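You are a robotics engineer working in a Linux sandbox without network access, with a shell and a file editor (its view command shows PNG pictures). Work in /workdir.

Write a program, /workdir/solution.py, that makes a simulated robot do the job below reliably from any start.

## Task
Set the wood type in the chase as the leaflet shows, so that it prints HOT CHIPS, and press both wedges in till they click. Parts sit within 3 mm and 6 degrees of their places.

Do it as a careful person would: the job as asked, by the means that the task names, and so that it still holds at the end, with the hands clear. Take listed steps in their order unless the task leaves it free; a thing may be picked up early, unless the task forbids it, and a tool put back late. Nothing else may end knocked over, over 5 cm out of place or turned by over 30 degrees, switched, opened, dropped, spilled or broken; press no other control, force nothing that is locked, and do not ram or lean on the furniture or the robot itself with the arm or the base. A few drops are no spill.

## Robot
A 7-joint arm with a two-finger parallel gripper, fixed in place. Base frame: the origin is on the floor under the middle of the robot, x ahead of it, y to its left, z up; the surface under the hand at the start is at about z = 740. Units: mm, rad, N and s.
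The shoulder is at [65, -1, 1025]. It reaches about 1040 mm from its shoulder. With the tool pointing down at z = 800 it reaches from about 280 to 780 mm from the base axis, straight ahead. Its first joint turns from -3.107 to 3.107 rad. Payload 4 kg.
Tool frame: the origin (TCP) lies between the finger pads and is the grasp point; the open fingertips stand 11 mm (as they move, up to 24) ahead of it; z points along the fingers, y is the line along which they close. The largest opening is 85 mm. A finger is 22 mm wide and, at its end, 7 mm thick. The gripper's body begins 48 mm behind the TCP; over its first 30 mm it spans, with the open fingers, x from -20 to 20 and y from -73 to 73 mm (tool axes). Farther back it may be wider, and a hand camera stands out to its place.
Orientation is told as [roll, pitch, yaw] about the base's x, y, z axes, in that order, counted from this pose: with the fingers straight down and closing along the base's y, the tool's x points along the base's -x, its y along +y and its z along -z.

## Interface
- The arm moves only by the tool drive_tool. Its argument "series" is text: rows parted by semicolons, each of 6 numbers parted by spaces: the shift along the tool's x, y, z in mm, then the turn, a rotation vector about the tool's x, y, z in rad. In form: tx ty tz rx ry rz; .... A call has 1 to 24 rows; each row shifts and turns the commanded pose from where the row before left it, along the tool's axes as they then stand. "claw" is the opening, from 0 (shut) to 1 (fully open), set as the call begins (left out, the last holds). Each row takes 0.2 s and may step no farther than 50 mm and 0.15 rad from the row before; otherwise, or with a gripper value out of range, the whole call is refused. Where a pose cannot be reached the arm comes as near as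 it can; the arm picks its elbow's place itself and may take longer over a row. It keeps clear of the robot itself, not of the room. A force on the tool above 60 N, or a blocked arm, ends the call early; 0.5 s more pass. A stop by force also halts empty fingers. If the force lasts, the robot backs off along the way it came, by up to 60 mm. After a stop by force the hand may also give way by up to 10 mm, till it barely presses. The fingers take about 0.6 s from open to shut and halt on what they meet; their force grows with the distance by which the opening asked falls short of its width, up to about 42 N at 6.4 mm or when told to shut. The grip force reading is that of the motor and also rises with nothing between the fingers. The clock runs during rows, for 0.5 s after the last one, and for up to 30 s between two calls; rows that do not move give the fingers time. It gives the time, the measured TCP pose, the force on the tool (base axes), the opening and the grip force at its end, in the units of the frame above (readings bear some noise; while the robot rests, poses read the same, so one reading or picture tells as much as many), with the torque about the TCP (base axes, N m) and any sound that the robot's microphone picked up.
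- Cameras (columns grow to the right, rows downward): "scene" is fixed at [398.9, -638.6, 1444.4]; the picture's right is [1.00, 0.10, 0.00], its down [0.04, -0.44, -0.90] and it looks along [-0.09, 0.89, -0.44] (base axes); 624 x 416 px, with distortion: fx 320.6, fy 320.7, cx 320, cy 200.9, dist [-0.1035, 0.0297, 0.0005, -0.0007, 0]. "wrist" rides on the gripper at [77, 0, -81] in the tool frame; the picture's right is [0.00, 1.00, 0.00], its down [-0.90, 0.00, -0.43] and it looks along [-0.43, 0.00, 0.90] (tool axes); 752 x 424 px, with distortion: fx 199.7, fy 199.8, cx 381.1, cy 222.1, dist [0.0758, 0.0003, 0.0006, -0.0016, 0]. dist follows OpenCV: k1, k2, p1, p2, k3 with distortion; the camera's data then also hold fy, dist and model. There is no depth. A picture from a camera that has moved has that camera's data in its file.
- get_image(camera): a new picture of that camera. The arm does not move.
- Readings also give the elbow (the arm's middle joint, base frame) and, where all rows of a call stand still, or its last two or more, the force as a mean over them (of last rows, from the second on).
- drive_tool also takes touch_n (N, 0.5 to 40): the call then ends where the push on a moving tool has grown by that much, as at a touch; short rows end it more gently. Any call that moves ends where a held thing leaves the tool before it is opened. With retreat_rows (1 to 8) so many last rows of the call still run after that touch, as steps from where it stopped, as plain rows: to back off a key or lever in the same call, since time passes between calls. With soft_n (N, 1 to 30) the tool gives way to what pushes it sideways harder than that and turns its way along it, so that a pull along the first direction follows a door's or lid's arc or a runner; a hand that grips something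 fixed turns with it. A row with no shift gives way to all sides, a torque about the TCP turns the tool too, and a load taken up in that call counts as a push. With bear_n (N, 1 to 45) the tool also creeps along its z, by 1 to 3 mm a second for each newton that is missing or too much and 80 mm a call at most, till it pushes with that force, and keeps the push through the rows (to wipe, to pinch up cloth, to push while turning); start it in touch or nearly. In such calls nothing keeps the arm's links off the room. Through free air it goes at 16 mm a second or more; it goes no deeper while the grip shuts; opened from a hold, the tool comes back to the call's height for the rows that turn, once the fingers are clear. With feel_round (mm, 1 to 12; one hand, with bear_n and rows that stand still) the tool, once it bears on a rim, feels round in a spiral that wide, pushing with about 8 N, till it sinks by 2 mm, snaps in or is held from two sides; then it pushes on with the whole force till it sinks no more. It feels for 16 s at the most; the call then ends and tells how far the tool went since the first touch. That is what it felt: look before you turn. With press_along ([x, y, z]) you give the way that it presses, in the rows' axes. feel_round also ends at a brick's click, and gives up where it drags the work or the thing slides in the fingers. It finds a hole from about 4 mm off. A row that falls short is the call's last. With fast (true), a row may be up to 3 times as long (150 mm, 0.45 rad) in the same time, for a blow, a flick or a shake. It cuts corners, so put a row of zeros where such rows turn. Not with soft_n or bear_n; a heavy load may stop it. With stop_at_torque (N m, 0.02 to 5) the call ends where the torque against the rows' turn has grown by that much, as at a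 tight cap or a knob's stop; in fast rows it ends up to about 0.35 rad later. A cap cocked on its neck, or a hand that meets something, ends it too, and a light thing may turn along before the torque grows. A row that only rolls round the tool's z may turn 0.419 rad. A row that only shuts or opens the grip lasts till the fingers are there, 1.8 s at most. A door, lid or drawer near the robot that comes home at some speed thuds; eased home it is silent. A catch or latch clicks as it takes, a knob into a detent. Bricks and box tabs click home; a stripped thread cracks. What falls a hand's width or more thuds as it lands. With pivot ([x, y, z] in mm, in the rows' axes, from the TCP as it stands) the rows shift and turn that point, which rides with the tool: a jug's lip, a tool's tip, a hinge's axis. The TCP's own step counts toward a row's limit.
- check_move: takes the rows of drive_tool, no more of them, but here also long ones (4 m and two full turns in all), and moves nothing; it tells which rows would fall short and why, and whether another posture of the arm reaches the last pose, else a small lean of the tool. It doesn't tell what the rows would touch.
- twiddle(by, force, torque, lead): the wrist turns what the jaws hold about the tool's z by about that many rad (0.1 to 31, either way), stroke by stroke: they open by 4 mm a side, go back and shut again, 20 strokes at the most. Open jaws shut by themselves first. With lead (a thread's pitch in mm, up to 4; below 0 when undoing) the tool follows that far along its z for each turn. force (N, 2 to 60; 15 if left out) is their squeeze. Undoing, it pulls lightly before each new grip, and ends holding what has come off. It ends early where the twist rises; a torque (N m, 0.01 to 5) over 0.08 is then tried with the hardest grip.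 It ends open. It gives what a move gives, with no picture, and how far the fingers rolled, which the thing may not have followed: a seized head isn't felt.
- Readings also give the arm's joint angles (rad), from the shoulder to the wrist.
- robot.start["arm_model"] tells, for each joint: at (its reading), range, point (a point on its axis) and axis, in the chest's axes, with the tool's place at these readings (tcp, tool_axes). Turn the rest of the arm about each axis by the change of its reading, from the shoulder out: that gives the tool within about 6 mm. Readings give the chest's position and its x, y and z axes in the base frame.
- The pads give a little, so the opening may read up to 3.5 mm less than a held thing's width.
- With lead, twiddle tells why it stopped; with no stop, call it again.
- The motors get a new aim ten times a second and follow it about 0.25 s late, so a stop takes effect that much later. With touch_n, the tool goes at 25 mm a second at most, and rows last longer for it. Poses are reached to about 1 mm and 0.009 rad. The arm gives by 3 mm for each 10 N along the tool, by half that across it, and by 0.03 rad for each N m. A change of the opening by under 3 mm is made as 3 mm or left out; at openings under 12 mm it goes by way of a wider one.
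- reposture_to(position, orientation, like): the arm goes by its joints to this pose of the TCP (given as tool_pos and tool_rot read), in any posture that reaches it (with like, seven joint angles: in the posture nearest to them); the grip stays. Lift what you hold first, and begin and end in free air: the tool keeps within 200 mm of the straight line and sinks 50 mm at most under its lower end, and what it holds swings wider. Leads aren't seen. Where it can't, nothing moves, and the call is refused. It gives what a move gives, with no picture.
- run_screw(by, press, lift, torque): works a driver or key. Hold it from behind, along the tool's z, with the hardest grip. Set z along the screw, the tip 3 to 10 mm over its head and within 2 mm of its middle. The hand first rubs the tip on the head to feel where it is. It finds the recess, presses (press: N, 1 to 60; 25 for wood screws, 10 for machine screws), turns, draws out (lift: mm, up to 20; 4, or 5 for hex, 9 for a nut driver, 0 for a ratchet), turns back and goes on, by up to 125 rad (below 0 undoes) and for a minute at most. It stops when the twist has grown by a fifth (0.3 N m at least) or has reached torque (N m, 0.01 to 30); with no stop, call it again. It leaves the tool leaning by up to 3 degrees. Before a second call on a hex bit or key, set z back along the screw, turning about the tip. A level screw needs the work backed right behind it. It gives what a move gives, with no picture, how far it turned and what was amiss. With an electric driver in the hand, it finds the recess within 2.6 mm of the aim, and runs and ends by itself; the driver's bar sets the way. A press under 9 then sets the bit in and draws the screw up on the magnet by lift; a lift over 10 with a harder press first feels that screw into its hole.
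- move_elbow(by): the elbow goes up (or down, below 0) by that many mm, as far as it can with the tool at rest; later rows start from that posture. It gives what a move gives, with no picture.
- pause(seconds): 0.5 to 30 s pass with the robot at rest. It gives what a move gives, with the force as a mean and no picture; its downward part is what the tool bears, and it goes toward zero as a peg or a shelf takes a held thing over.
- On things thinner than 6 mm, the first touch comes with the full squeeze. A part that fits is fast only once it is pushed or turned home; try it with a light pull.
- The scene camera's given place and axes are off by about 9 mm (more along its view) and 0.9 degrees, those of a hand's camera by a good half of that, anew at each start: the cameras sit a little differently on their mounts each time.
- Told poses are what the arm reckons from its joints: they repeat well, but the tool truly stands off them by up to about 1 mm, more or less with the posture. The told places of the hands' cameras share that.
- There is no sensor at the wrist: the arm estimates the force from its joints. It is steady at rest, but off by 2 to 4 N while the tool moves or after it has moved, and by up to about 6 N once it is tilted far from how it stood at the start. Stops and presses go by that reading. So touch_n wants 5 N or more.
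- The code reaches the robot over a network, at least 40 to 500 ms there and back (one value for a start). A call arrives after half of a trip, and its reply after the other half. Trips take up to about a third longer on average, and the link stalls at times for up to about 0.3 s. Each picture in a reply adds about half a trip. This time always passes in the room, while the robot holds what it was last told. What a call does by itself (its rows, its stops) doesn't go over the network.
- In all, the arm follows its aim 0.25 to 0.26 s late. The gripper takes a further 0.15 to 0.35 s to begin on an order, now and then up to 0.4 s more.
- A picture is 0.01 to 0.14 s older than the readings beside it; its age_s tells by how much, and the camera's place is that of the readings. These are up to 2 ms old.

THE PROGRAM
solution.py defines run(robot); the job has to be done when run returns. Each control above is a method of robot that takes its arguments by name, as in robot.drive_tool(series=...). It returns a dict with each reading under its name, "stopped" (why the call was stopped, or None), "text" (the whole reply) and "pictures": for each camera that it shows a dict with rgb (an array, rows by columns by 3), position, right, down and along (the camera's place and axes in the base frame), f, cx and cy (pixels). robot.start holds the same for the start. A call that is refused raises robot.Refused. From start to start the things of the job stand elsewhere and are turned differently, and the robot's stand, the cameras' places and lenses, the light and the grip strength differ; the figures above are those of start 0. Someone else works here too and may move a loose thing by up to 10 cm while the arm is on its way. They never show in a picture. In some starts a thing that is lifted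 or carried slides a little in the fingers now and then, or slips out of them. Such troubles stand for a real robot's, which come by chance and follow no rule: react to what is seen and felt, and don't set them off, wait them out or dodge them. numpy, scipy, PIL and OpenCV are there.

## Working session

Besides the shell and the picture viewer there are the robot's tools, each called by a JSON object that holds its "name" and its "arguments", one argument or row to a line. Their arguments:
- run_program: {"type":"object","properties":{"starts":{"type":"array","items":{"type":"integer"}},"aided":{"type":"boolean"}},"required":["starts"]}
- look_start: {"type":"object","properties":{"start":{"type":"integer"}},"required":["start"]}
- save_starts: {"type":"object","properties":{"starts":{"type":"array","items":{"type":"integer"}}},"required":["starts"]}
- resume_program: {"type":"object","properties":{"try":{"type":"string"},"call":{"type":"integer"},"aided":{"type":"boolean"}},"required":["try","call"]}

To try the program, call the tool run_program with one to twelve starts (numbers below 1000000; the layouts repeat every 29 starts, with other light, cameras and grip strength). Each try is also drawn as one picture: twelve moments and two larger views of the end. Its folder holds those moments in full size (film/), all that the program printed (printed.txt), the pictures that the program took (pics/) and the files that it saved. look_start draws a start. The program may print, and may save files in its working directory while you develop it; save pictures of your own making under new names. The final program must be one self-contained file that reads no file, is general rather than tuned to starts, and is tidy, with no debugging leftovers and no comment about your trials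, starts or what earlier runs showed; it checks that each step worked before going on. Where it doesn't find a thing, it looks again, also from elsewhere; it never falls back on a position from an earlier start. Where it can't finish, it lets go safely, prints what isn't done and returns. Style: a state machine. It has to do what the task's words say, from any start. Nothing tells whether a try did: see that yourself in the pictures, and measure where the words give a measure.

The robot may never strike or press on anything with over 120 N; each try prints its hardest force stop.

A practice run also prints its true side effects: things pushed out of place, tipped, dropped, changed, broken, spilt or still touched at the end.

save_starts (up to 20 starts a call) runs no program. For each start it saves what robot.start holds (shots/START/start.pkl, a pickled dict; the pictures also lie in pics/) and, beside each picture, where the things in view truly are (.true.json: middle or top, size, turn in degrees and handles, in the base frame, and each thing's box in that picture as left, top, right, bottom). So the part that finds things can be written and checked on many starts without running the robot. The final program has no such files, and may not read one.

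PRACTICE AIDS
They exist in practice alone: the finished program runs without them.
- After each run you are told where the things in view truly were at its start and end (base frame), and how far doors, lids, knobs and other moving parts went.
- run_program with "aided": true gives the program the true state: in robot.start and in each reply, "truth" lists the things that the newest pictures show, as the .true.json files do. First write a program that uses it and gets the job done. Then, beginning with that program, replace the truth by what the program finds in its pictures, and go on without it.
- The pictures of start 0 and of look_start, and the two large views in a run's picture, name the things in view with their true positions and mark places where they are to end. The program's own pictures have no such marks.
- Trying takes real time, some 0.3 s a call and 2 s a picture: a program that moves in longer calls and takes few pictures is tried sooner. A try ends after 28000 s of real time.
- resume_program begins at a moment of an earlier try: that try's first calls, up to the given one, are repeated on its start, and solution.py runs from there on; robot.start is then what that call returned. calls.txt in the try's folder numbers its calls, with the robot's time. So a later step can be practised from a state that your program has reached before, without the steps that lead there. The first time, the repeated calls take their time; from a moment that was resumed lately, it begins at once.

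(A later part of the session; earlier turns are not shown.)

```bash
cd /workdir; cat dev/src/60_recog.py
```

```text
def ramp(value, zero, one):
    return np.clip((value - zero) / (one - zero), 0, 1)


def colour_maps(view):
    """Adds to a view its colours relative to the grey table, and how wooden, red and orange they are."""
    rgb = view.rgb[::4, ::4][view.clear[::4, ::4] > 0]
    rgb = rgb[(rgb.min(1) > 0.2) & (rgb.max(1) < 0.98)]
    white = np.ones(3)
    if len(rgb) > 100:
        tint = np.log(rgb / rgb[:, 1:2])
        usual = np.zeros(3)
        for limit in (0.3, 0.15, 0.07, 0.04):
            near = np.abs(tint - usual).max(1) < limit
            usual = np.median(tint[near], 0) if near.sum() > 50 else usual
        white = np.exp(usual)
    red, green, blue = np.moveaxis(cv2.GaussianBlur(view.rgb, (0, 0), 0.6) / white.astype(np.float32), -1, 0)
    view.colour = np.dstack([red - green, green - blue, 0.35 * green])
    warmth = np.maximum(red - blue, 0.005)
    vivid = (ramp(warmth / (np.maximum(red, green) + 0.08), 0.12, 0.28)
             * ramp(warmth / cv2.dilate(warmth, disc(3)), 0.25, 0.55))
    hue = (green - blue) / np.maximum(warmth, 0.02)
    view.stuff = np.dstack([ramp(hue, 0.40, 0.48) * ramp(hue, 0.90, 0.76),
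                            ramp(hue, 0.26, 0.16) * ramp(hue, -0.35, -0.2),
                            ramp(hue, 0.16, 0.26) * ramp(hue, 0.48, 0.40)]) * vivid[..., None]


class Patch:
    """A square piece of a view around a point, free of distortion, to compare drawn parts with."""

    FINE = 3
    GLYPH, GLYPH_SIDE = 11, 12

    def __init__(self, view, centre, half, pitch):
        self.eye = view.camera.pos
        ahead = centre - self.eye
        self.distance = np.linalg.norm(ahead)
        ahead /= self.distance
        right = np.cross(view.camera.rot[:, 1], ahead)
        right /= np.linalg.norm(right)
        self.frame = Frame(centre, np.c_[right, np.cross(ahead, right), ahead])
        self.pitch, self.radius = pitch, int(np.ceil(half / pitch))
        self.grid = plane_grid(self.frame, self.radius * pitch, self.radius * pitch, pitch)
        self.seen = view.sample(view.clear.astype(np.float32), self.grid) > 0.99
        self.colour = view.sample(view.colour, self.grid)
        self.stuff = view.sample(view.stuff, self.grid) * self.seen[..., None]
        self.blur = 0.9 * self.distance / view.focal[0] / pitch

    def paint(self, kind, pose, fine):
        """Which face of the part each pixel shows (0: none), at fine times the resolution."""
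        size = (2 * self.radius + 1) * fine
        labels = np.zeros((size, size), np.uint8)
        relative = self.frame.inverse() * pose

        def fill(points, label):
            local = relative.out(points)
            pixels = local[:, :2] * self.distance / (self.distance + local[:, 2:]) / self.pitch * fine + (size - 1) / 2
            cv2.fillPoly(labels, [(pixels * 16).round().astype(np.int32)], label, shift=4)

        def fill_glyph():
            for z in np.linspace(BODY_HEIGHT, TYPE_HEIGHT, fine + 1):
                for outline in kind.glyph:
                    fill(np.c_[outline, np.full(len(outline), z)], self.GLYPH if z == TYPE_HEIGHT else self.GLYPH_SIDE)

        facing = ((pose.into(self.eye) - kind.faces[:, 0]) * kind.normals).sum(1) > 0
        if not facing[0]:
            fill_glyph()
        for index in np.flatnonzero(facing):
            fill(kind.faces[index], int(index) + 1)
        if facing[0]:
            fill_glyph()
        return labels

    def expected(self, kind, labels):
        """The stuff that the labels stand for."""
        table = np.zeros((13, 3), np.float32)
        table[1:11, 2 if kind.is_wedge else 0] = 1
        table[11:, 1] = kind.ink == "red"
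        return table[labels]

    def window(self, labels, margin, top_only):
        """The part's pixels, or those of its top, grown by a margin (mm, shrunk if negative)."""
        inside = np.isin(labels, (1, self.GLYPH, self.GLYPH_SIDE)) if top_only else labels > 0
        return (cv2.dilate if margin > 0 else cv2.erode)(inside.astype(np.uint8), disc(abs(margin) / self.pitch)) > 0

    def agreement(self, kind, pose, margin=2.5, top_only=False):
        """1 where the part's stuff is seen in its outline, and nothing of the sort in the margin."""
        labels = self.paint(kind, pose, self.FINE)[1::3, 1::3]
        window = self.window(labels, margin, top_only)
        if (window & self.seen).sum() < 0.5 * max(window.sum(), 1):
            return 0.0
        window &= self.seen
        drawn = cv2.GaussianBlur(self.expected(kind, labels), (0, 0), 0.5 * self.blur)[window]
        own = [2] if kind.is_wedge else [0, 1]
        return 1 - ((drawn - self.stuff[window])[:, own] ** 2).sum() / max((drawn ** 2).sum(), 1)

    def face_colours(self, labels, reach):
        """For each face its colour about each pixel, as the picture shows it within reach (mm), in light or shade."""
        size = self.seen.shape
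        fields = np.zeros((13, *size, 3), np.float32)
        fields[:] = self.colour[self.seen & (labels[1::3, 1::3] > 0)].mean(0)
        for label in np.unique(labels):
            cover = cv2.resize((labels == label).astype(np.float32), size, interpolation=cv2.INTER_AREA)
            weight = (cv2.GaussianBlur(cover, (0, 0), self.blur) ** 4 * self.seen)[..., None]
            both = np.dstack([self.colour * weight, weight])
            usual = both[..., :3].sum((0, 1)) / (weight.sum() + 1e-9)
            box = (2 * int(reach / self.pitch) + 1,) * 2
            both = cv2.blur(cv2.blur(both, box), box)
            fields[label] = (both[..., :3] + 0.003 * usual) / (both[..., 3:] + 0.003)
        return fields.reshape(-1, 3)

    def compare(self, kind, pose, probes, smear, reach, margin, top_only):
        """What the picture has more than the drawn part, and how the drawing changes across each pair of probes."""
        size = self.seen.shape
        labels = self.paint(kind, pose, self.FINE)
        window = self.window(labels[1::3, 1::3], margin + smear, top_only) & self.seen
        if (window & (labels[1::3, 1::3] > 0)).sum() < 30:
            return np.ones(1), np.zeros((len(probes), 1))
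        colours = self.face_colours(labels, reach)
        pixel = np.arange(self.seen.size).reshape(size).repeat(self.FINE, 0).repeat(self.FINE, 1)

        def draw(pose):
            fine = colours.take(self.paint(kind, pose, self.FINE).astype(np.int32) * self.seen.size + pixel, 0)
            image = cv2.resize(fine, size, interpolation=cv2.INTER_AREA)
            return cv2.GaussianBlur(image, (0, 0), np.hypot(self.blur, smear / self.pitch))[window]

        colour = cv2.GaussianBlur(self.colour, (0, 0), smear / self.pitch) if smear else self.colour
        miss = colour[window] - draw(pose)
        weight = 1 / np.sqrt(1 + (miss ** 2).sum(1, keepdims=True) / 0.1 ** 2)
        return (miss * weight).ravel(), np.array([((draw(a) - draw(b)) * weight).ravel() for a, b in probes])


ANY_WAY = np.eye(6)
ON_LEVEL = ANY_WAY[[0, 1, 5]]


def moved(kind, pose, by):
    """A pose after a shift (mm) and a turn about the part's middle (twentieths of a rad), in base axes."""
    rot = Rotation.from_rotvec(np.asarray(by[3:]) / 20).as_matrix()
    middle = pose.out(kind.middle)
    return Frame(middle + by[:3] + rot @ (pose.pos - middle), rot @ pose.rot)


def refine(patches, kind, pose, freedoms, margin=2.5, top_only=False):
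    """Fits a part's pose to the patches along the freedoms. Gives the pose and the misfit that remains."""
    for smear, reach in ((1.5, 25), (1.5, 12), (0.8, 8), (0.8, 5), (0, 4), (0, 4)):
        probes = [(moved(kind, pose, way / 2), moved(kind, pose, -way / 2)) for way in freedoms]
        miss, slopes = map(np.hstack, zip(*(patch.compare(kind, pose, probes, smear, reach, margin, top_only)
                                            for patch in patches)))
        step = np.linalg.solve(slopes @ slopes.T + 1e-3 * np.eye(len(freedoms)), slopes @ miss)
        pose = moved(kind, pose, np.clip(1.4 * step, -2, 2) @ freedoms)
    return pose, (miss ** 2).mean()


def disc(radius):
    return cv2.getStructuringElement(cv2.MORPH_ELLIPSE, (2 * max(round(radius), 1) + 1,) * 2)


def on_level(eye, point, height):
    """Where the ray from eye through point meets a height."""
    return eye + (point - eye) * (height - eye[2]) / (point[2] - eye[2])


def blobs(view, table, around, radius):
    """The wooden or orange spots within radius of a place: their middles, sizes and stuff."""
    grid = plane_grid(Frame([*around[:2], table + 14]), radius + 40, radius + 40, 1.0)
    stuff = view.sample(view.stuff * view.clear[..., None], grid)
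    mask = cv2.morphologyEx((stuff.sum(2) > 0.5).astype(np.uint8), cv2.MORPH_CLOSE, disc(3))
    count, labels, stats, _ = cv2.connectedComponentsWithStats(mask)
    found = []
    for index in range(1, count):
        left, top, width, height, area = stats[index]
        middle = grid[top + height // 2, left + width // 2]
        if 200 < area < 12000 and np.linalg.norm(middle[:2] - around[:2]) < radius:
            found.append((middle, np.hypot(width, height) / 2, stuff[labels == index].sum(0)))
    return found


def guesses(view, table, middle, size, choices):
    """For each kind and way to rest, the pose in which it best matches the blob."""
    pitch = 1.25
    patch = Patch(view, middle, size + 50, pitch)
    found = []
    for kind, rest in choices:
        model = Patch(view, middle, np.linalg.norm([kind.width, kind.depth, kind.height]) / 2 + 5, pitch)
        offsets = (np.arange(2 * (patch.radius - model.radius) + 1) - (patch.radius - model.radius)) * pitch
        within = np.hypot(*np.meshgrid(offsets, offsets)) < max(size - 10, 8)
        best = (-np.inf, None)
        for yaw in np.radians(np.arange(0, 180 if kind.symmetric and rest == "upright" else 360, 10)):
            pose = resting(kind, rest, np.array([*middle[:2], table]), yaw)
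            labels = model.paint(kind, pose, 1)
            drawn = model.expected(kind, labels)
            window = cv2.dilate((labels > 0).astype(np.uint8), disc(2)).astype(np.float32)
            gain = cv2.matchTemplate(patch.stuff, 2 * drawn - window[..., None], cv2.TM_CCORR)
            score = np.where(within, gain / max(drawn.sum(), 1), -np.inf)
            row, column = np.unravel_index(score.argmax(), score.shape)
            if score[row, column] > best[0]:
                shifted = on_level(patch.eye, patch.frame.out([offsets[column], offsets[row], 0]), middle[2])
                best = (score[row, column], pose.shifted(shifted - middle))
        found.append(Part(kind, best[1], best[0]))
    return sorted(found, key=lambda part: -part.score)


def close_patch(view, part):
    kind = part.kind
    pitch = max(0.5, 0.6 * np.linalg.norm(part.middle - view.camera.pos) / view.focal[0])
    return Patch(view, part.middle, np.linalg.norm([kind.width, kind.depth, kind.height]) / 2 + 8, pitch)


def best_lookalike(patches, kind, pose, freedoms):
    """Fits a pose, and those that differ only in the way round of a letter or in a wedge's thin end. Gives the best."""
    turns = [np.zeros(3)]
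    if not kind.symmetric:
        turns.append(PI * pose.rot[:, 2])
    if kind.is_wedge:
        turns.append(PI * pose.rot[:, 1])
    if kind is SHORT_WEDGE and abs(pose.rot[2, 0]) > 0.7:
        turns += [PI / 2 * pose.rot[:, 0], -PI / 2 * pose.rot[:, 0]]
    fits = [refine(patches, kind, moved(kind, pose, np.r_[0, 0, 0, 20 * angles]), freedoms) for angles in turns]
    return min(fits, key=lambda fit: fit[1])[0]


def fit_part(view, part):
    """Fits a part that rests on the table."""
    kind, patch = part.kind, close_patch(view, part)
    pose = best_lookalike([patch], kind, part.pose, ON_LEVEL)
    return Part(kind, pose, patch.agreement(kind, pose))


def recognise(view, table, around, radius, kinds):
    """The parts of these kinds that the view shows on the table, in their usual rests, within radius of a place."""
    parts = []
    for middle, size, (wood, red, orange) in blobs(view, table, around, radius):
        choices = [(kind, rest) for kind in kinds for rest in kind.usual_rests
                   if (orange > 250 if kind.is_wedge else wood > 100) and (kind.ink != "red" or red > 20)]
        ranked = guesses(view, table, middle, size, choices)
        parts += [fit_part(view, part) for rank, part in enumerate(ranked)
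                  if part.score > 0.25 and (rank < 2 or size > 45 or part.score > ranked[0].score - 0.1)]
    return parts


def overlap(one, other):
    return any(a.contains(b.pose.out(b.kind.core)).any() for a, b in ((one, other), (other, one)))


def sort_out(sightings):
    """The best sightings that go together: one of each kind, and no two in one place."""
    parts = {}
    for part in sorted(sightings, key=lambda part: -part.weight):
        if part.kind not in parts and not any(overlap(part, other) for other in parts.values()):
            parts[part.kind] = part
    return parts


class PoseSearch:
    """Looks in several views for a part that may lie in any pose, also on the chase or on known parts."""

    PITCH = 1.5
    # Weighs a mix-up of wood and red ink less than a gap, so that a rough guess at the turn still scores.
    LIKENESS = np.array([[1, 0, 0], [0.7, 0.7, 0], [0.3, 0.3, 1]], np.float32)

    def __init__(self, views, kind, known, centre, span, table):
        self.kind, self.centre = kind, centre
        radius = np.linalg.norm(kind.box[0] - kind.middle) + 3
        steps = np.arange(-span, span + 1, max(1.5, span / 20))
        self.places = centre + np.stack(np.meshgrid(steps, steps, steps), -1).reshape(-1, len(steps), 3)
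        self.places = self.places[(abs(self.places[..., 2] - table - 38) < 33).any(1)]
        self.possible = abs(self.places[..., 2] - table - 38) < 33
        for part in known:
            self.possible &= ~part.contains(self.places, margin=3)
        self.layers = []
        for view in views:
            patch, model = (Patch(view, centre, half, self.PITCH) for half in (radius + 1.5 * span, radius))
            without = np.zeros_like(patch.stuff)
            for part in sorted(known, key=lambda part: -np.linalg.norm(part.middle - patch.eye)):
                labels = patch.paint(part.kind, part.pose, 1)
                without[labels > 0] = patch.expected(part.kind, labels)[labels > 0]
            errors = [(((patch.stuff - stuff) @ self.LIKENESS) ** 2).sum(2) * patch.seen
                      for stuff in (without, *patch.expected(kind, np.array([1, Patch.GLYPH])))]
            local = patch.frame.into(self.places)
            pixels = local[..., :2] * patch.distance / (patch.distance + local[..., 2:]) / self.PITCH
            self.layers.append((model, np.dstack([errors[0] - errors[1], errors[0] - errors[2]]),
                                (pixels + patch.radius - model.radius).astype(np.float32)))

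    def place(self, rot):
        """The part so turned, at the place where it explains the most. Its score is that area."""
        pose = Frame(self.centre - rot @ self.kind.middle, rot)
        total = np.zeros(self.possible.shape)
        for model, gains, pixels in self.layers:
            labels = model.paint(self.kind, pose, 1)
            drawn = np.dstack([(labels > 0) & (labels < Patch.GLYPH), labels >= Patch.GLYPH]).astype(np.float32)
            total += cv2.remap(cv2.matchTemplate(gains, drawn, cv2.TM_CCORR), pixels, None, cv2.INTER_LINEAR)
        best = np.unravel_index(np.where(self.possible, total, -np.inf).argmax(), total.shape)
        area = total[best] * self.PITCH ** 2 / len(self.layers)
        return Part(self.kind, pose.shifted(self.places[best] - self.centre), area)

    def climb(self, part):
        """Turns a guess in ever smaller steps while that explains more."""
        for angle in (0.2, 0.2, 0.1, 0.1, 0.05):
            for axis in np.vstack([np.eye(3), -np.eye(3)]):
                part = max(part, self.place(Rotation.from_rotvec(angle * axis).as_matrix() @ part.pose.rot),
                           key=lambda part: part.score)
        return part


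def find_anywhere(views, kind, known, around, table):
    """The part of a kind that lies anyhow near a place. Its score is its mean agreement with the views."""
    centre = np.array([*around[:2], table + 25])
    for span, count in ((115, 4), (14, 20)):
        search = PoseSearch(views, kind, known, centre, span, table)
        turns = [turn("z", yaw) @ turn("x", roll) @ first
                 for first in (np.eye(3), turn("z", PI / 2), turn("y", PI / 2))
                 for roll in np.arange(count) * 2 * PI / count
                 for yaw in np.arange(max(count, 12)) * 2 * PI / max(count, 12)]
        ranked = sorted(map(search.place, turns), key=lambda part: -part.score)
        centre = ranked[0].middle
    best = max((search.climb(part) for part in ranked[:8]), key=lambda part: part.score)
    patches = [close_patch(view, best) for view in views]
    pose = best_lookalike(patches, kind, best.pose, ANY_WAY)
    return Part(kind, pose, np.mean([patch.agreement(kind, pose, margin=-1) for patch in patches]))
```

```bash
cd /workdir; cat dev/src/70_plan.py; cat dev/hook_log.py dev/build.sh dev/mc.py dev/common.py dev/b2.py
```

```text
def box_points(xs, ys, zs, spacing):
    """Points on the faces of a box."""
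    axes = [np.linspace(low, high, int((high - low) / spacing) + 2) for low, high in (xs, ys, zs)]
    grid = np.stack(np.meshgrid(*axes, indexing="ij"), -1)
    skin = np.ones(grid.shape[:3], bool)
    skin[1:-1, 1:-1, 1:-1] = False
    return grid[skin]


CAMERA_ON_HAND, LINE_OF_SIGHT = np.array([77.0, 0, -81]), np.array([-0.358, 0, 0.934])
HAND_BODY = np.vstack([box_points(*box, 14) for box in (
    ((-20, 20), (-62, 62), (-95, -45)), ((-38, 38), (-38, 38), (-340, -95)), ((-55, -35), (-20, 20), (-122, -82)),
    ((62, 102), (-20, 20), (-118, -76)), ((35, 82), (-46, 46), (-168, -132)))])


@cache
def finger_points(opening, closed):
    """Points around the room that the fingers sweep from the opening to closed (tool frame)."""
    inner, tip = opening / 2, tip_reach(closed)
    finger = np.vstack([box_points((-11, 11), (closed / 2, inner + 7), (tip - 38, tip), 3.5),
                        box_points((-8, 8), (inner, inner + 14), (tip - 38, tip - 12), 6),
                        box_points((-19, 19), (inner, inner + 31), (-60, tip - 42), 10)])
    return np.vstack([finger, finger * [1, -1, 1]])


class Obstacle:
    """A box between two corners of a frame, of which the hand keeps clear by a margin."""

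    def __init__(self, frame, low, high, margin=0.0):
        self.frame = frame * Frame(np.add(low, high) / 2)
        self.half, self.margin = np.subtract(high, low) / 2, margin

    def gaps(self, points):
        beyond = np.abs(self.frame.into(points)) - self.half
        return np.linalg.norm(np.maximum(beyond, 0), axis=1) + np.minimum(beyond.max(1), 0) - self.margin


def chase_obstacles(chase):
    (outer_x, outer_y), inner = OUTER_HALF, INNER_HALF_LENGTH
    walls = [((-outer_x, low), (outer_x, high))
             for low, high in ((-outer_y, WIDE[0]), (WIDE[1], NARROW[0]), (NARROW[1], outer_y))]
    walls += [((-outer_x, -outer_y), (-inner, outer_y)), ((inner, -outer_y), (outer_x, outer_y))]
    return [Obstacle(chase, [-PLATE_HALF[0], -PLATE_HALF[1], -20], [*PLATE_HALF, FLOOR], 0.5),
            *(Obstacle(chase, [*low, 0], [*high, RIM]) for low, high in walls)]


def line_of(kind):
    return next(entry for entry in LINES if kind in entry[1])


def place_of(kind):
    """The channel of a part, and its pose in the chase's frame."""
    channel, line = line_of(kind)
    widths = [member.width for member in line]
    gap = (2 * INNER_HALF_LENGTH - sum(widths)) / len(line)
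    index = line.index(kind)
    x = -INNER_HALF_LENGTH + sum(widths[:index]) + gap * (index + 1) + kind.width / 2
    return channel, Frame([x, np.mean(channel), FLOOR])


class Grasp:
    """A tool pose at which the fingers close on a part along a line, and what the part is taken for.

    The fingertips go down its sides by a depth, opened by a slack. The hand leans about the line by a pitch.
    If it also leans along the line by a roll, or is turned off it by a swivel, the pads turn the part as they close."""

    HOVER = 42.0
    CHASE_DEPTH, WEDGE_DEPTH = TYPE_HEIGHT - (RIM - FLOOR) - 1.3, 11.5

    def __init__(self, part, purpose, across, pitch, depth, slack=9.0, roll=0.0, swivel=0.0):
        self.part, self.purpose, self.pitch = part, purpose, pitch
        self.yaw = np.arctan2(across[1], across[0]) - PI / 2 + swivel
        axes = turn("z", self.yaw) @ turn("x", np.arcsin(across[2]) + roll)
        ahead, line, up = axes.T
        self.width = np.ptp(part.corners @ across)
        self.opening = min(np.ptp(part.corners @ line) + slack, FULL_OPENING)
        self.gripped = moved(part.kind, part.pose, np.r_[0, 0, 0, 20 * (roll * ahead + swivel * UP)])
        self.merit = 0.9 * depth + 0.4 * slack - 8 * abs(roll) - 5 * abs(swivel)
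        to_top = ((part.kind.box.max(0) - part.kind.middle) / (np.abs(up @ part.pose.rot) + 1e-6)).min()
        to_bottom = ((part.middle - part.corners) @ up).max() - 3 - 11 * abs(np.sin(pitch))
        to_back = ((part.middle - part.corners) @ ahead).max() - 11 if purpose == "tip" else np.inf
        tips = part.middle - up * min(depth - to_top, to_bottom) - ahead * min(5 * np.sin(pitch), to_back)
        self.tool = Frame(tips, axes @ turn("y", pitch) @ TOOL_DOWN) * Frame(-UP * tip_reach(self.width))
        self.held = self.tool.inverse() * self.gripped
        self.above = self.tool.shifted(UP * self.HOVER)
        self.was_blocked = False


class Planner:
    """Chooses grasps, places on the table and views that leave the hand room."""

    ENOUGH, AMPLE = 1.5, 8.0

    def __init__(self, arm, chase, leaflet, loose, placed, failed):
        self.arm, self.chase, self.table, self.loose, self.failed = arm, chase, chase.pos[2], loose, failed
        self.fixed = chase_obstacles(chase)
        self.fixed.append(Obstacle(leaflet * SHEET, [-SHEET_HALF_WIDTH, 0, -150], [SHEET_HALF_WIDTH, SHEET_LENGTH, 0],
                                   margin=6))
        self.movable = {part.kind: Obstacle(part.pose, part.kind.box.min(0), part.kind.box.max(0))
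                        for part in [*loose.values(), *placed.values()]}

    def gaps(self, points, kind):
        others = [obstacle for other, obstacle in self.movable.items() if other is not kind]
        return np.min([obstacle.gaps(points) for obstacle in self.fixed + others], 0)

    def room(self, tool, grasp):
        """How far the opened hand keeps from other things, and its body from the table."""
        fingers, body = tool.out(finger_points(round(grasp.opening), round(grasp.width))), tool.out(HAND_BODY)
        if fingers[:, 2].min() < self.table + 1:
            return -np.inf
        gap = self.gaps(np.vstack([fingers, body]), grasp.part.kind).min()
        return min(gap, body[:, 2].min() - self.table - 6, self.AMPLE)

    def onward_grasps(self, part):
        """The grasps that take a part from the table into the chase, or tip it a quarter turn towards upright."""
        if not part.lies_flat(self.table):
            return []
        _, across, top = (part.levelled() @ part.pose.rot).T
        if part.rest == "upright":
            depth = Grasp.WEDGE_DEPTH if part.kind.is_wedge else Grasp.CHASE_DEPTH
            return [Grasp(part, "insert", sign * across, 0.0, depth) for sign in (1, -1)]
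        lines = [across, -across] if part.rest == "head" else [np.cross(UP, top)]
        return [Grasp(part, "tip", line, pitch, 18) for line in lines for pitch in (0.95, 0.85)]

    def shifting_grasps(self, part, cramped):
        """The grasps that take a part to a better place. For a cramped place there are more of them."""
        depths = (18,) if part.lies_flat(self.table) and not cramped else (18, 13, 9, 6)
        ways = [(9, 0, 0)]
        if cramped:
            ways += [(5, 0, 0), *((7, sign * roll, sign * swivel) for sign in (1, -1)
                                  for roll, swivel in ((0.2, 0), (0.35, 0), (0, 0.25), (0, 0.45), (0, 0.6)))]
        return [Grasp(part, "shift", across, pitch, depth, *way)
                for across in np.vstack([part.pose.rot.T, -part.pose.rot.T]) if abs(across[2]) < 0.6
                for pitch in (0, 0.15, -0.15, 0.3, -0.3, 0.45, 0.6, 0.75, 0.9, 1.05)
                for depth in depths for way in ways]

    def best(self, grasps, least):
        """The grasp in reach that is rated best, among those with the least room that is asked."""
        rated = []
        for grasp in grasps:
            if self.arm.reaches(grasp.tool) and self.arm.reaches(grasp.above):
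                room = min(self.room(grasp.tool, grasp), self.room(grasp.above, grasp))
                room -= 4 * sum(np.linalg.norm(tool.pos - grasp.tool.pos) < 3 and tool.angle_to(grasp.tool) < 0.5
                                for tool in self.failed)
                turning = abs(wrap(grasp.yaw - tool_angles(self.arm.aim)[2]))
                leaning = np.arccos(-grasp.tool.rot[2, 2].clip(-1, 1)) * (grasp.purpose == "shift")
                if room >= least:
                    rated.append((room + grasp.merit - 4 * leaning - 0.4 * turning, grasp))
        return max(rated, key=lambda entry: entry[0])[1] if rated else None

    def grasp_for(self, kind):
        """The next grasp that brings a part on: of the part itself, or of a neighbour that is in the way."""
        part = self.loose[kind]
        near = [other for other in self.loose.values() if 0 < np.linalg.norm(other.middle - part.middle) < 130]
        for cramped, least in ((False, self.ENOUGH), (True, self.ENOUGH), (True, -1), (True, -5)):
            shifting = self.shifting_grasps(part, cramped)
            grasp = self.best(self.onward_grasps(part), least) or self.best(shifting, least)
            for other in near:
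                obstacle = self.movable.pop(other.kind)
                if not grasp and self.best(shifting, least + 1):
                    grasp = self.best(self.shifting_grasps(other, cramped), least)
                self.movable[other.kind] = obstacle
            if grasp:
                return grasp
        return None

    def free_place(self, grasp):
        """The tool pose that sets the held part on the table where it can be taken for its next step."""
        kind = grasp.part.kind
        axis = grasp.held.rot[:, np.abs(grasp.held.rot[1]).argmin()]
        pitches = (np.arctan2(axis[0], -axis[2]) + 0.75) % (PI / 2) - 0.75 + np.array([0, PI / 2])
        pitch = pitches[np.abs(pitches - grasp.pitch + PI / 2 * (grasp.purpose == "tip")).argmin()]
        spots = np.array([[x, y, 0] for x in range(-300, 301, 30) for y in range(-165, 36, 25)], float)
        free = self.gaps(self.chase.out(spots + 10 * UP), kind)
        liking = np.minimum(free, 75) - 0.08 * np.linalg.norm(spots - [0, -125, 0], axis=1)
        best = (-np.inf, None)
        for spot in self.chase.out(spots[np.argsort(-liking)[:120]]):
            if any(np.linalg.norm((tool.pos - spot)[:2]) < 50 for tool in self.failed):
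                continue
            for swing in (0.5, -0.5, 0.75, -0.75, 0.25, -0.25, 1.0, 0.625, -0.625, 0.375, -0.375):
                tool = tool_frame([0, 0, 0], self.arm.bearing(spot) + swing * PI, pitch)
                part = Part(kind, tool * grasp.held, 1.0)
                shift = spot - part.middle * [1, 1, 0] - UP * part.corners[:, 2].min()
                tool, part = tool.shifted(shift), Part(kind, part.pose.shifted(shift), 1.0)
                if not (self.arm.reaches(tool) and self.arm.reaches(tool.shifted(UP * 70))):
                    continue
                room = min(self.room(tool, grasp), self.gaps(part.corners, kind).min() - 12)
                if room > best[0]:
                    onward = [self.room(step.tool, step) for step in self.onward_grasps(part)
                              if self.arm.reaches(step.tool, 0.08) and self.arm.reaches(step.above, 0.08)]
                    best = max(best, (min(room, max(onward + [0.0])), tool), key=lambda entry: entry[0])
                if best[0] >= self.AMPLE - 1:
                    return best[1]
        if best[0] < 0:
            raise Trouble(f"there is no room to set the {kind.name} down")
        return best[1]

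    def stands_round(self, place):
        """Up to three tool poses from which the camera has a clear view of a place, each from another side."""
        hand, distance, stands = np.vstack([HAND_BODY, finger_points(FULL_OPENING, FULL_OPENING)]), 210, []
        inward = self.arm.bearing(place) + PI
        for yaw in inward + np.arange(16) * PI / 8:
            for pitch in (-0.15, 0.15, 0.5, 0.8):
                tool = tool_frame([0, 0, 0], yaw, pitch)
                ray = tool.rot @ LINE_OF_SIGHT
                tool = tool.shifted(place - distance * ray - tool.out(CAMERA_ON_HAND))
                if (self.arm.reaches(tool, 0.05) and self.gaps(tool.out(hand), None).min() > 12
                        and self.gaps(place - np.outer(np.linspace(60, distance, 8), ray), None).min() > 0):
                    stands.append((tool, ray, pitch))
        chosen = []
        for side in (2.0, 0.0, -2.0):
            wanted = 0.5 * heading(inward + side) - 0.87 * UP
            if stands:
                tool, taken, _ = min(stands, key=lambda stand: np.linalg.norm(stand[1] - wanted) + 0.2 * stand[2])
                chosen.append(tool)
                stands = [stand for stand in stands if np.linalg.norm(stand[1] - taken) > 0.3]
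        return chosen


# ---- development hook
import json as _json, time as _time, traceback as _tb
_NAMES={'chip picture block':PICTURE,'small letter t block':SMALL_T,'small letter o block':SMALL_O,'small letter h block':SMALL_H,'large letter s block':LARGE_S,'large letter p block':LARGE_P,'large letter i block':LARGE_I,'large letter h block':LARGE_H,'large letter c block':LARGE_C,'short wedge':SHORT_WEDGE,'long wedge':LONG_WEDGE}
class _Robot:
    def __init__(s,r): s._r=r; s.start=r.start; s.Refused=r.Refused; s.n=0; s.job=None; s.truth=None
    def __getattr__(s,name):
        def call(**k):
            rep=getattr(s._r,name)(**k); s.n+=1; j=s.job
            if name=='get_image':
                s.truth=rep.get('truth')
                _looks.write(_json.dumps(dict(n=s.n,state=j.state,kind=j.kind and j.kind.name,pos=j.arm.reply['tool_pos'],rot=j.arm.reply['tool_rot'],w=j.arm.opening,err=list(j.mount_error),chase=j.chase and [list(j.chase.pos),j.chase.yaw],leaflet=j.leaflet and [list(j.leaflet.pos),j.leaflet.yaw],held=j.grasp and [j.grasp.part.kind.name,j.grasp.held.pos.tolist(),j.grasp.held.rot.tolist()],truth=s.truth,known=[_pose(p) for p in [*j.placed.values(),*j.loose.values()]],sought=j.sought and [j.sought[0].name,list(j.sought[1])]))+'\n'); _looks.flush()
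            elif 'tool_pos' in rep:
                c=j.chase or Frame([0,0,0]); a=j.arm.aim; r=rep['tool_rot']
                extra={x:y for x,y in rep.items() if x not in('stopped','text','clock','tool_pos','tool_rot','force','wrist_torque','grip_width','finger_force','joint angles','elbow','chest position','chest axes','pictures','truth','mean force') and not x.startswith('joints allow')}
                tr=''
                kk=j.grasp.part.kind if j.grasp else j.kind
                for t in rep.get('truth') or []:
                    if _NAMES.get(t['name']) is kk and j.state in('pick','insert','set_down','press','adjust','recover','search'):
                        r0=rep['tool_rot']; tf=tool_frame(rep['tool_pos'],r0[2],r0[1],r0[0])
                        tr=f" T{((np.array(t['centre'])-(tf*j.grasp.held).out(kk.middle))@c.rot if j.grasp else c.into(t['centre'])).round(1).tolist()}/{t['tilt']}"
                _log(f"  {s.n} t{rep['clock']:.0f} rows{k.get('series','').count(';')+1} {' '.join(f'{x[:2]}{y:.2g}' for x,y in k.items() if isinstance(y,(int,float)))} at{c.into(rep['tool_pos']).round(1).tolist()} miss{((rep['tool_pos']-a.pos)@c.rot).round(1).tolist()} rpy{np.degrees([r[0],r[1],wrap(r[2]-c.yaw)]).round(1).tolist()} F{(rep['force']@c.rot).round(1).tolist()} w{rep['grip_width']} j{np.round(rep['joint angles'],1)[[5,6]].tolist()} {tr} {rep['stopped'] or ''} {extra or ''}".replace(', ',','))
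                _texts.write(f"--- {s.n}\n{rep['text']}\n"); _texts.flush()
            return rep
        return call
_last={}; _DROP=0.0
_refine,_spot,_anywhere=refine,spot_leaflet,find_anywhere
def refine(*a,**k): r=_refine(*a,**k); _last['pose']=r[0]; return r
def spot_leaflet(*a,**k): r=_spot(*a,**k); _last['leaflet']=r[1]; return r
def find_anywhere(*a,**k): r=_anywhere(*a,**k); _last['found']=r; return r
def _pose(p): return [p.kind.name,p.pose.pos.tolist(),p.pose.rot.tolist(),float(p.score)]
def _log(*a): print(*a,file=_f,flush=True)
def run(robot):
    global _f,_looks,_texts,_rng
    _rng=np.random.default_rng(int(robot.start['pictures']['wrist']['rgb'].sum()))
    _f=open('log.txt','w'); _looks=open('looks.jsonl','w'); _texts=open('texts.txt','w')
    r=_Robot(robot); job=r.job=Typesetter(r); job.state=None
    def wrapstate(name):
        f=getattr(job,name)
        def g():
            job.state=name; _log(name.upper(),job.kind and job.kind.name); t=_time.process_time()
            try: out=f()
            except Trouble as e: _log('TROUBLE',e); raise
            c=job.chase
            if name=='calibrate': _log(' chase',c.pos.round(2),np.degrees(c.yaw).round(2),job.mount_error.round(2))
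            if name=='survey':
                _log(' leaflet',c.into(job.leaflet.pos).round(),np.degrees(job.leaflet.yaw).round(1),round(_last['leaflet'],2),'suspects',[c.into(x).round()[:2].tolist() for x in job.suspects[1:]])
                for p in job.loose.values(): _log('  ',p.kind.name,p.rest,c.into(p.middle).round()[:2],round(p.score,2),round(p.weight,2))
            if name=='locate' and out is State.PICK: p=job.plan; _log(' plan',p.part.kind.name,p.part.rest,p.purpose,'pitch',f'{p.pitch}'+(f'r{np.arcsin(p.tool.rot[2,1]):.2f}m{p.merit:.0f}' if p.purpose=='shift' else ''),'score',round(p.part.score,2),c.into(p.part.middle).round(1),'room',round(job.planner().room(p.tool,p),1))
            if name=='check' and job.kind in job.placed: p=job.placed[job.kind]; _log(' set',(c.into(p.pose.pos)-place_of(p.kind)[1].pos).round(1),np.degrees(wrap(p.pose.yaw-c.yaw)).round(1),round(p.score,2),'drift',round(job.drift,1))
            if name=='search':
                p=_last.pop('found',None); tr=p and next((f"true {c.into(t['centre']).round().tolist()} tilt {t['tilt']} yaw {round(t['yaw']-np.degrees(c.yaw))}" for t in r.truth or [] if _NAMES.get(t['name']) is p.kind),'')
                _log(' found',p and f"{p.kind.name} {p.rest} {c.into(p.middle).round().tolist()} tilt {np.degrees(np.arccos(p.pose.rot[2,2].clip(-1,1))):.0f} yaw {np.degrees(wrap(p.pose.yaw-c.yaw)):.0f} sc {p.score:.2f} {tr} ->{out.name}".replace('.0,',',').replace('.0]',']').replace(', ',','))
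            if name=='review': _log(' review',[(round(float(c.into(p.pose.pos)[0]-place_of(k)[1].pos[0]),1),round(float(p.score),2)) for k,p in job.placed.items()],[k.name for k in job.placed if k not in job.done])
            if _time.process_time()-t>3: _log(' cpu',round(_time.process_time()-t,1))
            return out
        setattr(job,name,g)
    for st in State:
        if st is not State.DONE: wrapstate(st.name.lower())
    sl=job.look_at_held
    def slide(*a):
        if _DROP and _rng.random()<_DROP and job.visits[State.RECOVER,job.kind]<3:
            x,y=_rng.uniform([-95,-60],[95,55])
            if _rng.random()<.5: x,y=place_of(job.kind)[1].pos[:2]+_rng.uniform(-12,12,2)
            a=job.arm; ang=tool_angles(a.aim)
            for _ in range(50):
                t=tool_frame(job.chase.out([x,y,85]),ang[2]+_rng.uniform(-.7,.7),*(_rng.uniform(-.6,.6,2)*(_rng.random()<.7)))
                if a.reaches(t,.05) and job.planner().gaps(t.out(HAND_BODY),None).min()>15: break
            job.go_to(t); a.set_opening(85); a.travel(a.aim.shifted(UP*25)); a.set_opening(0); _log(' INJECT',round(x),round(y)); raise Trouble('injected drop')
        h=job.grasp.held; m=job.grasp.part.kind.middle; _last['pose']=job.arm.pose*h
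        try: sl(*a)
        finally: s=job.arm.pose.inverse()*_last['pose']; _log(' slide',(s.out(m)-h.out(m)).round(1)[0],np.degrees(Rotation.from_matrix(s.rot@h.rot.T).as_rotvec()).round(1)[1])
    job.look_at_held=slide
    try: job.run()
    except Exception: _log(_tb.format_exc()); raise
#!/bin/sh
cd /workdir; cat dev/src/*.py $1 > solution.py; python3 -m py_compile solution.py && python3 -m pyflakes solution.py 2>/dev/null; true
from common import *
import multiprocessing as mp, collections, re
class FA(Arm):
    def __init__(s,sh): s.shoulder=sh; s.aim=tool_frame([0,0,0],-PI/4)
def work(d):
    s=int(d.split('start')[-1]); rng=np.random.default_rng(s)
    J=[json.loads(l) for l in open(d+'/looks.jsonl')]; j=next(j for j in J if j['leaflet']); c=Frame.flat(*j['chase']); L=Frame.flat(*j['leaflet'])
    st=pickle.load(open(f'../shots/{s%29}/start.pkl','rb')); sh=np.array(st['arm_model']['point'][1])+st['chest position']
    T={t['name']:t for cam in('scene','wrist') for t in json.load(open(f'../shots/{s%29}/pics/000_{cam}.true.json'))['things']}
    all_={NAMES[n]:true_part(t) for n,t in T.items() if n in NAMES}; out=[]; arm=FA(sh)
    for k in all_: all_[k]=all_[k].laid_on(c.pos[2])
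    while len(out)<int(sys.argv[1]):
        i=rng.integers(11); k=KINDS[i]
        if k not in all_: continue
        loose={q:p for q,p in all_.items() if KINDS.index(q)>=i}; placed={q:Part(q,c*place_of(q)[1],1) for q in KINDS[:i]}
        p=Part(k,loose[k].pose.shifted(rng.uniform(50,100)*heading(rng.uniform(0,7))),1); q=c.into(p.middle)
        pts=p.pose.out(box_points(*zip(k.box.min(0),k.box.max(0)),4))
        if Planner(arm,c,L,loose,placed,[]).gaps(pts,k).min()<4 or q[1]<-225 or q[0]<-360 or L.into(p.middle)[1]>0 and abs(L.into(p.middle)[0])<230: continue
        loose[k]=p; worst=9; steps=[]; t0=time.time()
        for it in range(7):
            P=Planner(arm,c,L,loose,placed,[]); g=P.grasp_for(k)
            if not g: worst=-99; break
            worst=min(worst,P.room(g.tool,g)); steps.append((g.purpose[0]+('' if g.part.kind is k else 'N'),g.pitch,round(float(np.arcsin(g.tool.rot[2,1])),2),round(g.merit,1)))
            del loose[g.part.kind]
            if g.purpose=='insert': break
            try: tool=Planner(arm,c,L,loose,placed,[]).free_place(g)
            except Trouble: worst=-98; break
            loose[g.part.kind]=Part(g.part.kind,tool*g.held,1)
        else: worst=-97
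        out.append((worst,s,k.name,q[:2].round().astype(int).tolist(),round(np.linalg.norm(p.middle[:2])),round(-L.into(p.middle)[1]),steps,round(time.time()-t0,1)))
    return out
D={int(d.split('start')[-1])%29:d for d in sorted(glob.glob('../runs/01*'))}
R=[r for o in mp.Pool(2).map(work,list(D.values()),1) for r in o]; w=np.array([r[0] for r in R])
print(len(R),'none',(w<-50).sum(),'<-1',(w<-1).sum(),'<1.5',(w<1.5).sum(),'maxtime',max(r[-1] for r in R), 'rolled',sum(any(s[2] for s in r[6]) for r in R),'shallow',sum(any(s[3]<18 and s[0][0]=='s' for s in r[6]) for r in R))
for r in sorted(R,key=lambda r:r[0])[:14]: print(round(r[0],1),*r[1:])
import glob,pickle,time,sys,json
from mont import mont
for f in sorted(glob.glob('/workdir/dev/src/*.py')): exec(compile(open(f).read(),f,'exec'))
def load(run):
    d=pickle.load(open(f'/workdir/runs/{run}/data.pkl','rb')); V=[]; T={}
    for s in d['shots']:
        r,p,y=s['rot']; v=View(s['pic'],tool_frame(s['pos'],y,p,r),s['w'],d['err']); v.tag=s['tag']; v.truth={t['name']:t for t in s['truth'] or []}; T.update(v.truth); V.append(v)
    return V,T,Frame.flat(*d['chase'])
def u8(a,g=1): return (np.clip(a,0,1)**g*255).astype(np.uint8)[...,::-1].copy() if a.ndim==3 else (np.clip(a,0,1)*255).astype(np.uint8)
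NAMES={'chip picture block':PICTURE,'small letter t block':SMALL_T,'small letter o block':SMALL_O,'small letter h block':SMALL_H,'large letter s block':LARGE_S,'large letter p block':LARGE_P,'large letter i block':LARGE_I,'large letter h block':LARGE_H,'large letter c block':LARGE_C,'short wedge':SHORT_WEDGE,'long wedge':LONG_WEDGE}
def true_part(t):
    k=NAMES[t['name']]; y=np.radians(t['yaw'])
    return Part(k,resting(k,'side' if k.is_wedge else 'upright',np.array([*t['centre'][:2],740.]),y+PI*k.is_wedge),1)
def overlay(patch,v,kind,pose,sc=3):
    im=cv2.resize(u8(v.sample(v.rgb,patch.grid),.7),None,fx=sc,fy=sc,interpolation=cv2.INTER_CUBIC); L=patch.paint(kind,pose,sc)
    e=(L!=np.roll(L,1,0))|(L!=np.roll(L,1,1)); im[e]=(im[e]*.4+np.array([0,255,0])*.6).astype(np.uint8); return im
BY={k.name:k for k in KINDS}
def looks(run,only=None):
    d=glob.glob(f'/workdir/runs/{run}*')[0]; V=[]; T={}
    L=open(d+'/looks.jsonl').readlines(); F=sorted(glob.glob(d+'/pics/*_wrist.png'),key=lambda f:int(f.split('/')[-1].split('_')[0]))[-len(L):]
    for line,f in zip(L,F):
        s=json.loads(line)
        for t in s['truth'] or []: T[t['name']]=t
        if only and not only(s): continue
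        f=f[:-4]; pic=json.load(open(f+'.json')); pic['rgb']=cv2.imread(f+'.png')[...,::-1]
        r,p,y=s['rot']; v=View(pic,tool_frame(s['pos'],y,p,r),s['w'],np.array(s['err'])); v.s=s; v.n=s['n']; v.state=s['state']; v.kind=BY.get(s['kind'])
        v.chase=s['chase'] and Frame.flat(*s['chase']); v.leaflet=s['leaflet'] and Frame.flat(*s['leaflet']); v.held=s['held'] and (BY[s['held'][0]],Frame(*s['held'][1:]))
        v.truth={NAMES.get(t['name'],t['name']):t for t in s['truth'] or []}; V.append(v)
    return V,T
import sys,glob,re,numpy as np
for d in sorted(glob.glob(f'/workdir/runs/{sys.argv[1]}*')):
    L=open(d+'/log.txt').read().split('\n'); out=[]; n={}; low=1; rv=''
    for l in L:
        w=l.split()
        if l[:1].isalpha() and w[0].isupper(): n[w[0]]=n.get(w[0],0)+1
        if l.startswith(' plan'):
            m=re.search(r'plan (.*?) (upright|side|other side|end|other end|head) (\w+) pitch (\S+) score (\S+).*room (\S+)',l); low=min(low,float(m[5]))
            if float(m[6])<1.5: out.append(f'{m[1]} {m[3]} room {m[6]}')
        elif l.startswith(('TROUBLE','Trace')) and 'injected' not in l: out.append(l.replace('TROUBLE ','').replace('the arm was stopped on its way (stopped in ','(').replace('; the commanded pose is now the measured one','')[:110])
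        elif l.startswith(' found'):
            m=re.search(r'(\[.*?\]) tilt (\d+) yaw \S+ sc (\S+)(?: true (\[.*?\]) tilt (\d+))?',l)
            if not m or float(m[3])<.72 or m[4] and (np.linalg.norm(np.subtract(eval(m[1]),eval(m[4])))>4.5 or abs(int(m[2])-int(m[5]))>8): out.append(l[:120])
        elif l.startswith(' review'):
            rv=' '.join(re.findall(r'\((-?[\d.]+),',l))
            if not l.endswith('[]'): out.append('R '+rv+l[l.rfind('['):])
    print('==',d.split('/')[-1],{k:n.get(k,0) for k in('SURVEY','PICK','SEARCH','ADJUST','RECOVER')},'low',low,'end',rv); [print('   ',o) for i,o in enumerate(out) if o not in out[:i]]
```

```bash
cd /workdir; ls runs/019_start1030 runs/019_start1030/film; head -20 runs/019_start1030/calls.txt | cut -c1-200; head -12 runs/019_start1030/log.txt | cut -c1-250; sed -i "s#runs/01\*#runs/01[0-6]*#" dev/mc.py; cd dev; timeout 550 python3 mc.py 8 2>&1 | tail -16 | cut -c1-220
```

```text
runs/019_start1030:
calls.txt
film
film.png
log.txt
looks.jsonl
pics
printed.txt
solution.py
texts.txt

runs/019_start1030/film:
00_0s.png
01_5s.png
02_11s.png
03_20s.png
04_27s.png
05_34s.png
06_40s.png
07_47s.png
08_52s.png
09_58s.png
10_63s.png
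11_67s.png
1 5.4 s drive_tool
2 10.5 s drive_tool
3 20.1 s reposture_to
4 20.8 s drive_tool
5 20.9 s get_image
6 23.6 s drive_tool
7 23.7 s get_image
8 27.1 s drive_tool
9 27.2 s get_image
10 31.7 s drive_tool
11 31.7 s get_image
12 34.4 s drive_tool
13 34.5 s get_image
14 40.2 s drive_tool
15 42.1 s drive_tool
16 42.1 s get_image
17 44.8 s drive_tool
18 44.9 s get_image
19 46.9 s drive_tool
20 47.1 s get_image
STRAIGHTEN None
  1 t5 rows24 cl1 at[460.1,-19.3,1072.2] miss[0.2,1.0,52.6] rpy[-0.3,-0.1,167.8] F[-0.8,0.8,0.5] w85.1 j[1.4,-0.3]   
  2 t10 rows21 cl1 at[459.9,-20.4,1118.9] miss[0.0,-0.1,45.8] rpy[0.0,-0.1,-0.1] F[0.8,0.5,-0.4] w85.1 j[1.5,-3.1]   
  3 t20 rows1  at[533.9,-24.8,1120.1] miss[74.0,-4.5,0.1] rpy[0.1,0.0,176.6] F[0.0,2.4,1.0] w85.1 j[1.6,0.0]   
 straighten True [2.9, -0.2, 3.0, 1.4, 0.0, 1.5, -3.1] [-0.0, 0.4, 0.0, 1.1, -0.0, 1.6, 0.0] 20.1
FIND_CHASE None
  4 t21 rows1  at[533.8,-24.8,1120.4] miss[-0.1,0.0,0.3] rpy[0.1,0.0,176.6] F[0.0,2.3,1.0] w85.1 j[1.6,0.0]   
 spot 0.31 [300. 361. 740.] -136
  6 t24 rows5  at[260.7,536.4,379.0] miss[160.8,96.5,-1.4] rpy[-0.6,0.1,-70.3] F[-0.4,-0.3,1.5] w85.1 j[1.6,0.1]   
 spot 0.37 [723. 116. 740.] -116
  8 t27 rows5  at[574.9,-109.8,380.4] miss[181.3,-37.4,0.9] rpy[-0.1,-0.2,-113.3] F[-2.9,-0.5,1.3] w85.1 j[1.6,0.1]   
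 spot 0.35 [643.   4. 740.] -120
232 none 1 <-1 1 <1.5 1 maxtime 1.9 rolled 0 shallow 0
-99 12 large H [-256, 268] 965 -118 [] 1.9
1.6 17 small O [-260, 140] 784 5 [('s', 0.45, 0.0, 19.8), ('i', 0.0, 0.0, 12.2)] 0.1
1.9 0 short wedge [31, -146] 458 284 [('t', 0.85, 0.0, 19.8), ('i', 0.0, -0.0, 13.9)] 0.1
1.9 0 short wedge [42, -174] 429 311 [('t', 0.85, 0.0, 19.8), ('i', 0.0, -0.0, 13.9)] 0.1
1.9 27 short wedge [-214, 129] 806 51 [('t', 0.85, 0.0, 19.8), ('i', 0.0, -0.0, 13.9)] 0.1
2.2 19 picture block [61, 90] 652 52 [('i', 0.0, 0.0, 12.2)] 0.0
3.0 24 large P [-223, 47] 675 82 [('s', 0, 0.0, 19.8), ('i', 0.0, 0.0, 12.2)] 0.2
3.0 28 large C [199, 57] 669 65 [('i', 0.0, 0.0, 12.2)] 0.0
4.1 8 picture block [-104, -151] 567 292 [('i', 0.0, 0.0, 12.2)] 0.0
4.3 14 small T [78, -172] 379 333 [('i', 0.0, 0.0, 12.2)] 0.0
4.7 2 long wedge [-25, -125] 476 281 [('t', 0.85, 0.0, 19.8), ('i', 0.0, 0.0, 13.9)] 0.1
4.7 3 short wedge [-72, -106] 501 261 [('t', 0.85, 0.0, 19.8), ('i', 0.0, 0.0, 13.9)] 0.1
4.9 2 small H [-106, 91] 699 83 [('i', 0.0, 0.0, 12.2)] 0.0
5.2 27 small H [-12, -93] 559 247 [('i', 0.0, 0.0, 12.2)] 0.0
```

```bash
cd /workdir; grep -v "^  [0-9]* t" runs/017_start1022/log.txt | cut -c1-200 | awk '/SURVEY/{n++} {print}' | grep -n -A22 "SURVEY" | head -60; echo ......; grep -v "^  [0-9]* t" runs/017_start1022/log.txt | grep -A25 "LOCATE large C" | head -60 | cut -c1-200
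```

```text
6:SURVEY None
7- leaflet [-80. 172.   0.] -47.3 0.86 suspects [[267.0, 220.0]]
8-   short wedge side [-243.   -8.] 0.99 0.73
9-   long wedge other side [ -88. -116.] 0.97 0.67
10-   large S upright [  -6. -131.] 0.92 0.61
11-   picture block upright [-179. -106.] 0.89 0.59
12-   large C upright [ 302. -213.] 0.91 0.56
13-   small T upright [208. -84.] 0.86 0.56
14-   large H upright [164.  95.] 0.86 0.55
15-   large P upright [-242. -201.] 0.87 0.54
16-   large I upright [ 76. 118.] 0.81 0.51
17-   small H upright [-305. -103.] 0.79 0.5
18-   small O upright [-173.  101.] 0.79 0.48
19- cpu 27.4
20-CHOOSE None
21-LOCATE picture block
22- plan picture block upright insert pitch 0.0 score 0.92 [-178.2 -105.2   11.4] room 8.0
23-PICK picture block
24-INSERT picture block
25- slide -0.3 -0.1
26-CHECK picture block
27- set [-0.3 -0.2  0. ] -0.0 0.92 drift 0.0
28-CHOOSE picture block
--
127:SURVEY large C
128- leaflet [-80. 172.   0.] -47.3 0.86 suspects [[266.0, 220.0]]
129-   long wedge other side [ -87. -116.] 0.96 0.67
130-   large C upright [ 282. -126.] 0.88 0.59
131-CHOOSE large C
132-LOCATE large C
133- plan large C upright insert pitch 0.0 score 0.95 [ 282.9 -126.1   11.4] room 8.0
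134-PICK large C
135-INSERT large C
136- slide -0.6 0.2
137-CHECK large C
138- set [-1.4  0.6  0. ] 0.3 0.89 drift -0.0
139-PICK large C
140-ADJUST large C
141-CHECK large C
142- set [ 1.4 -0.2  0. ] -0.1 0.93 drift -0.2
143-PICK large C
144-ADJUST large C
145-CHECK large C
146- set [-0.3 -0.3  0. ] 0.4 0.91 drift -0.5
147-CHOOSE large C
148-REVIEW large C
149- review [(-0.3, 0.92), (-0.1, 0.87), (0.1, 0.85), (-0.2, 0.86), (-0.5, 1.0), (-0.0, 0.98), (-0.4, 0.94), (-0.7, 0.93), (-0.8, 0.92), (-0.1, 0.93)] []
......
LOCATE large C
SEARCH large C
 found large C other end [283,-364,65] tilt 93 yaw 15 sc 0.00  ->CHOOSE
 cpu 11.2
CHOOSE large C
LOCATE large C
SEARCH large C
 found large C side [243,74,54] tilt 99 yaw -91 sc 0.00  ->CHOOSE
 cpu 8.9
CHOOSE large C
LOCATE large C
SEARCH large C
 found large C other side [-7,168,60] tilt 88 yaw -168 sc 0.00  ->CHOOSE
 cpu 9.3
CHOOSE large C
LOCATE large C
SURVEY large C
 leaflet [-80. 172.   0.] -47.3 0.86 suspects [[266.0, 220.0]]
   long wedge other side [ -87. -116.] 0.96 0.67
   large C upright [ 282. -126.] 0.88 0.59
CHOOSE large C
LOCATE large C
 plan large C upright insert pitch 0.0 score 0.95 [ 282.9 -126.1   11.4] room 8.0
PICK large C
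INSERT large C
 slide -0.6 0.2
CHECK large C
 set [-1.4  0.6  0. ] 0.3 0.89 drift -0.0
PICK large C
ADJUST large C
CHECK large C
 set [ 1.4 -0.2  0. ] -0.1 0.93 drift -0.2
PICK large C
ADJUST large C
CHECK large C
 set [-0.3 -0.3  0. ] 0.4 0.91 drift -0.5
CHOOSE large C
REVIEW large C
 review [(-0.3, 0.92), (-0.1, 0.87), (0.1, 0.85), (-0.2, 0.86), (-0.5, 1.0), (-0.0, 0.98), (-0.4, 0.94), (-0.7, 0.93), (-0.8, 0.92), (-0.1, 0.93)] []
CHOOSE large C
LOCATE long wedge
 plan long wedge side tip pitch 0.95 score 0.98 [ -87.7 -115.7    8. ] room 8.0
PICK long wedge
SET_DOWN long wedge
LOCATE long wedge
 plan long wedge upright insert pitch 0.0 score 0.99 [   2. -140.   17.] room 8.0
PICK long wedge
```

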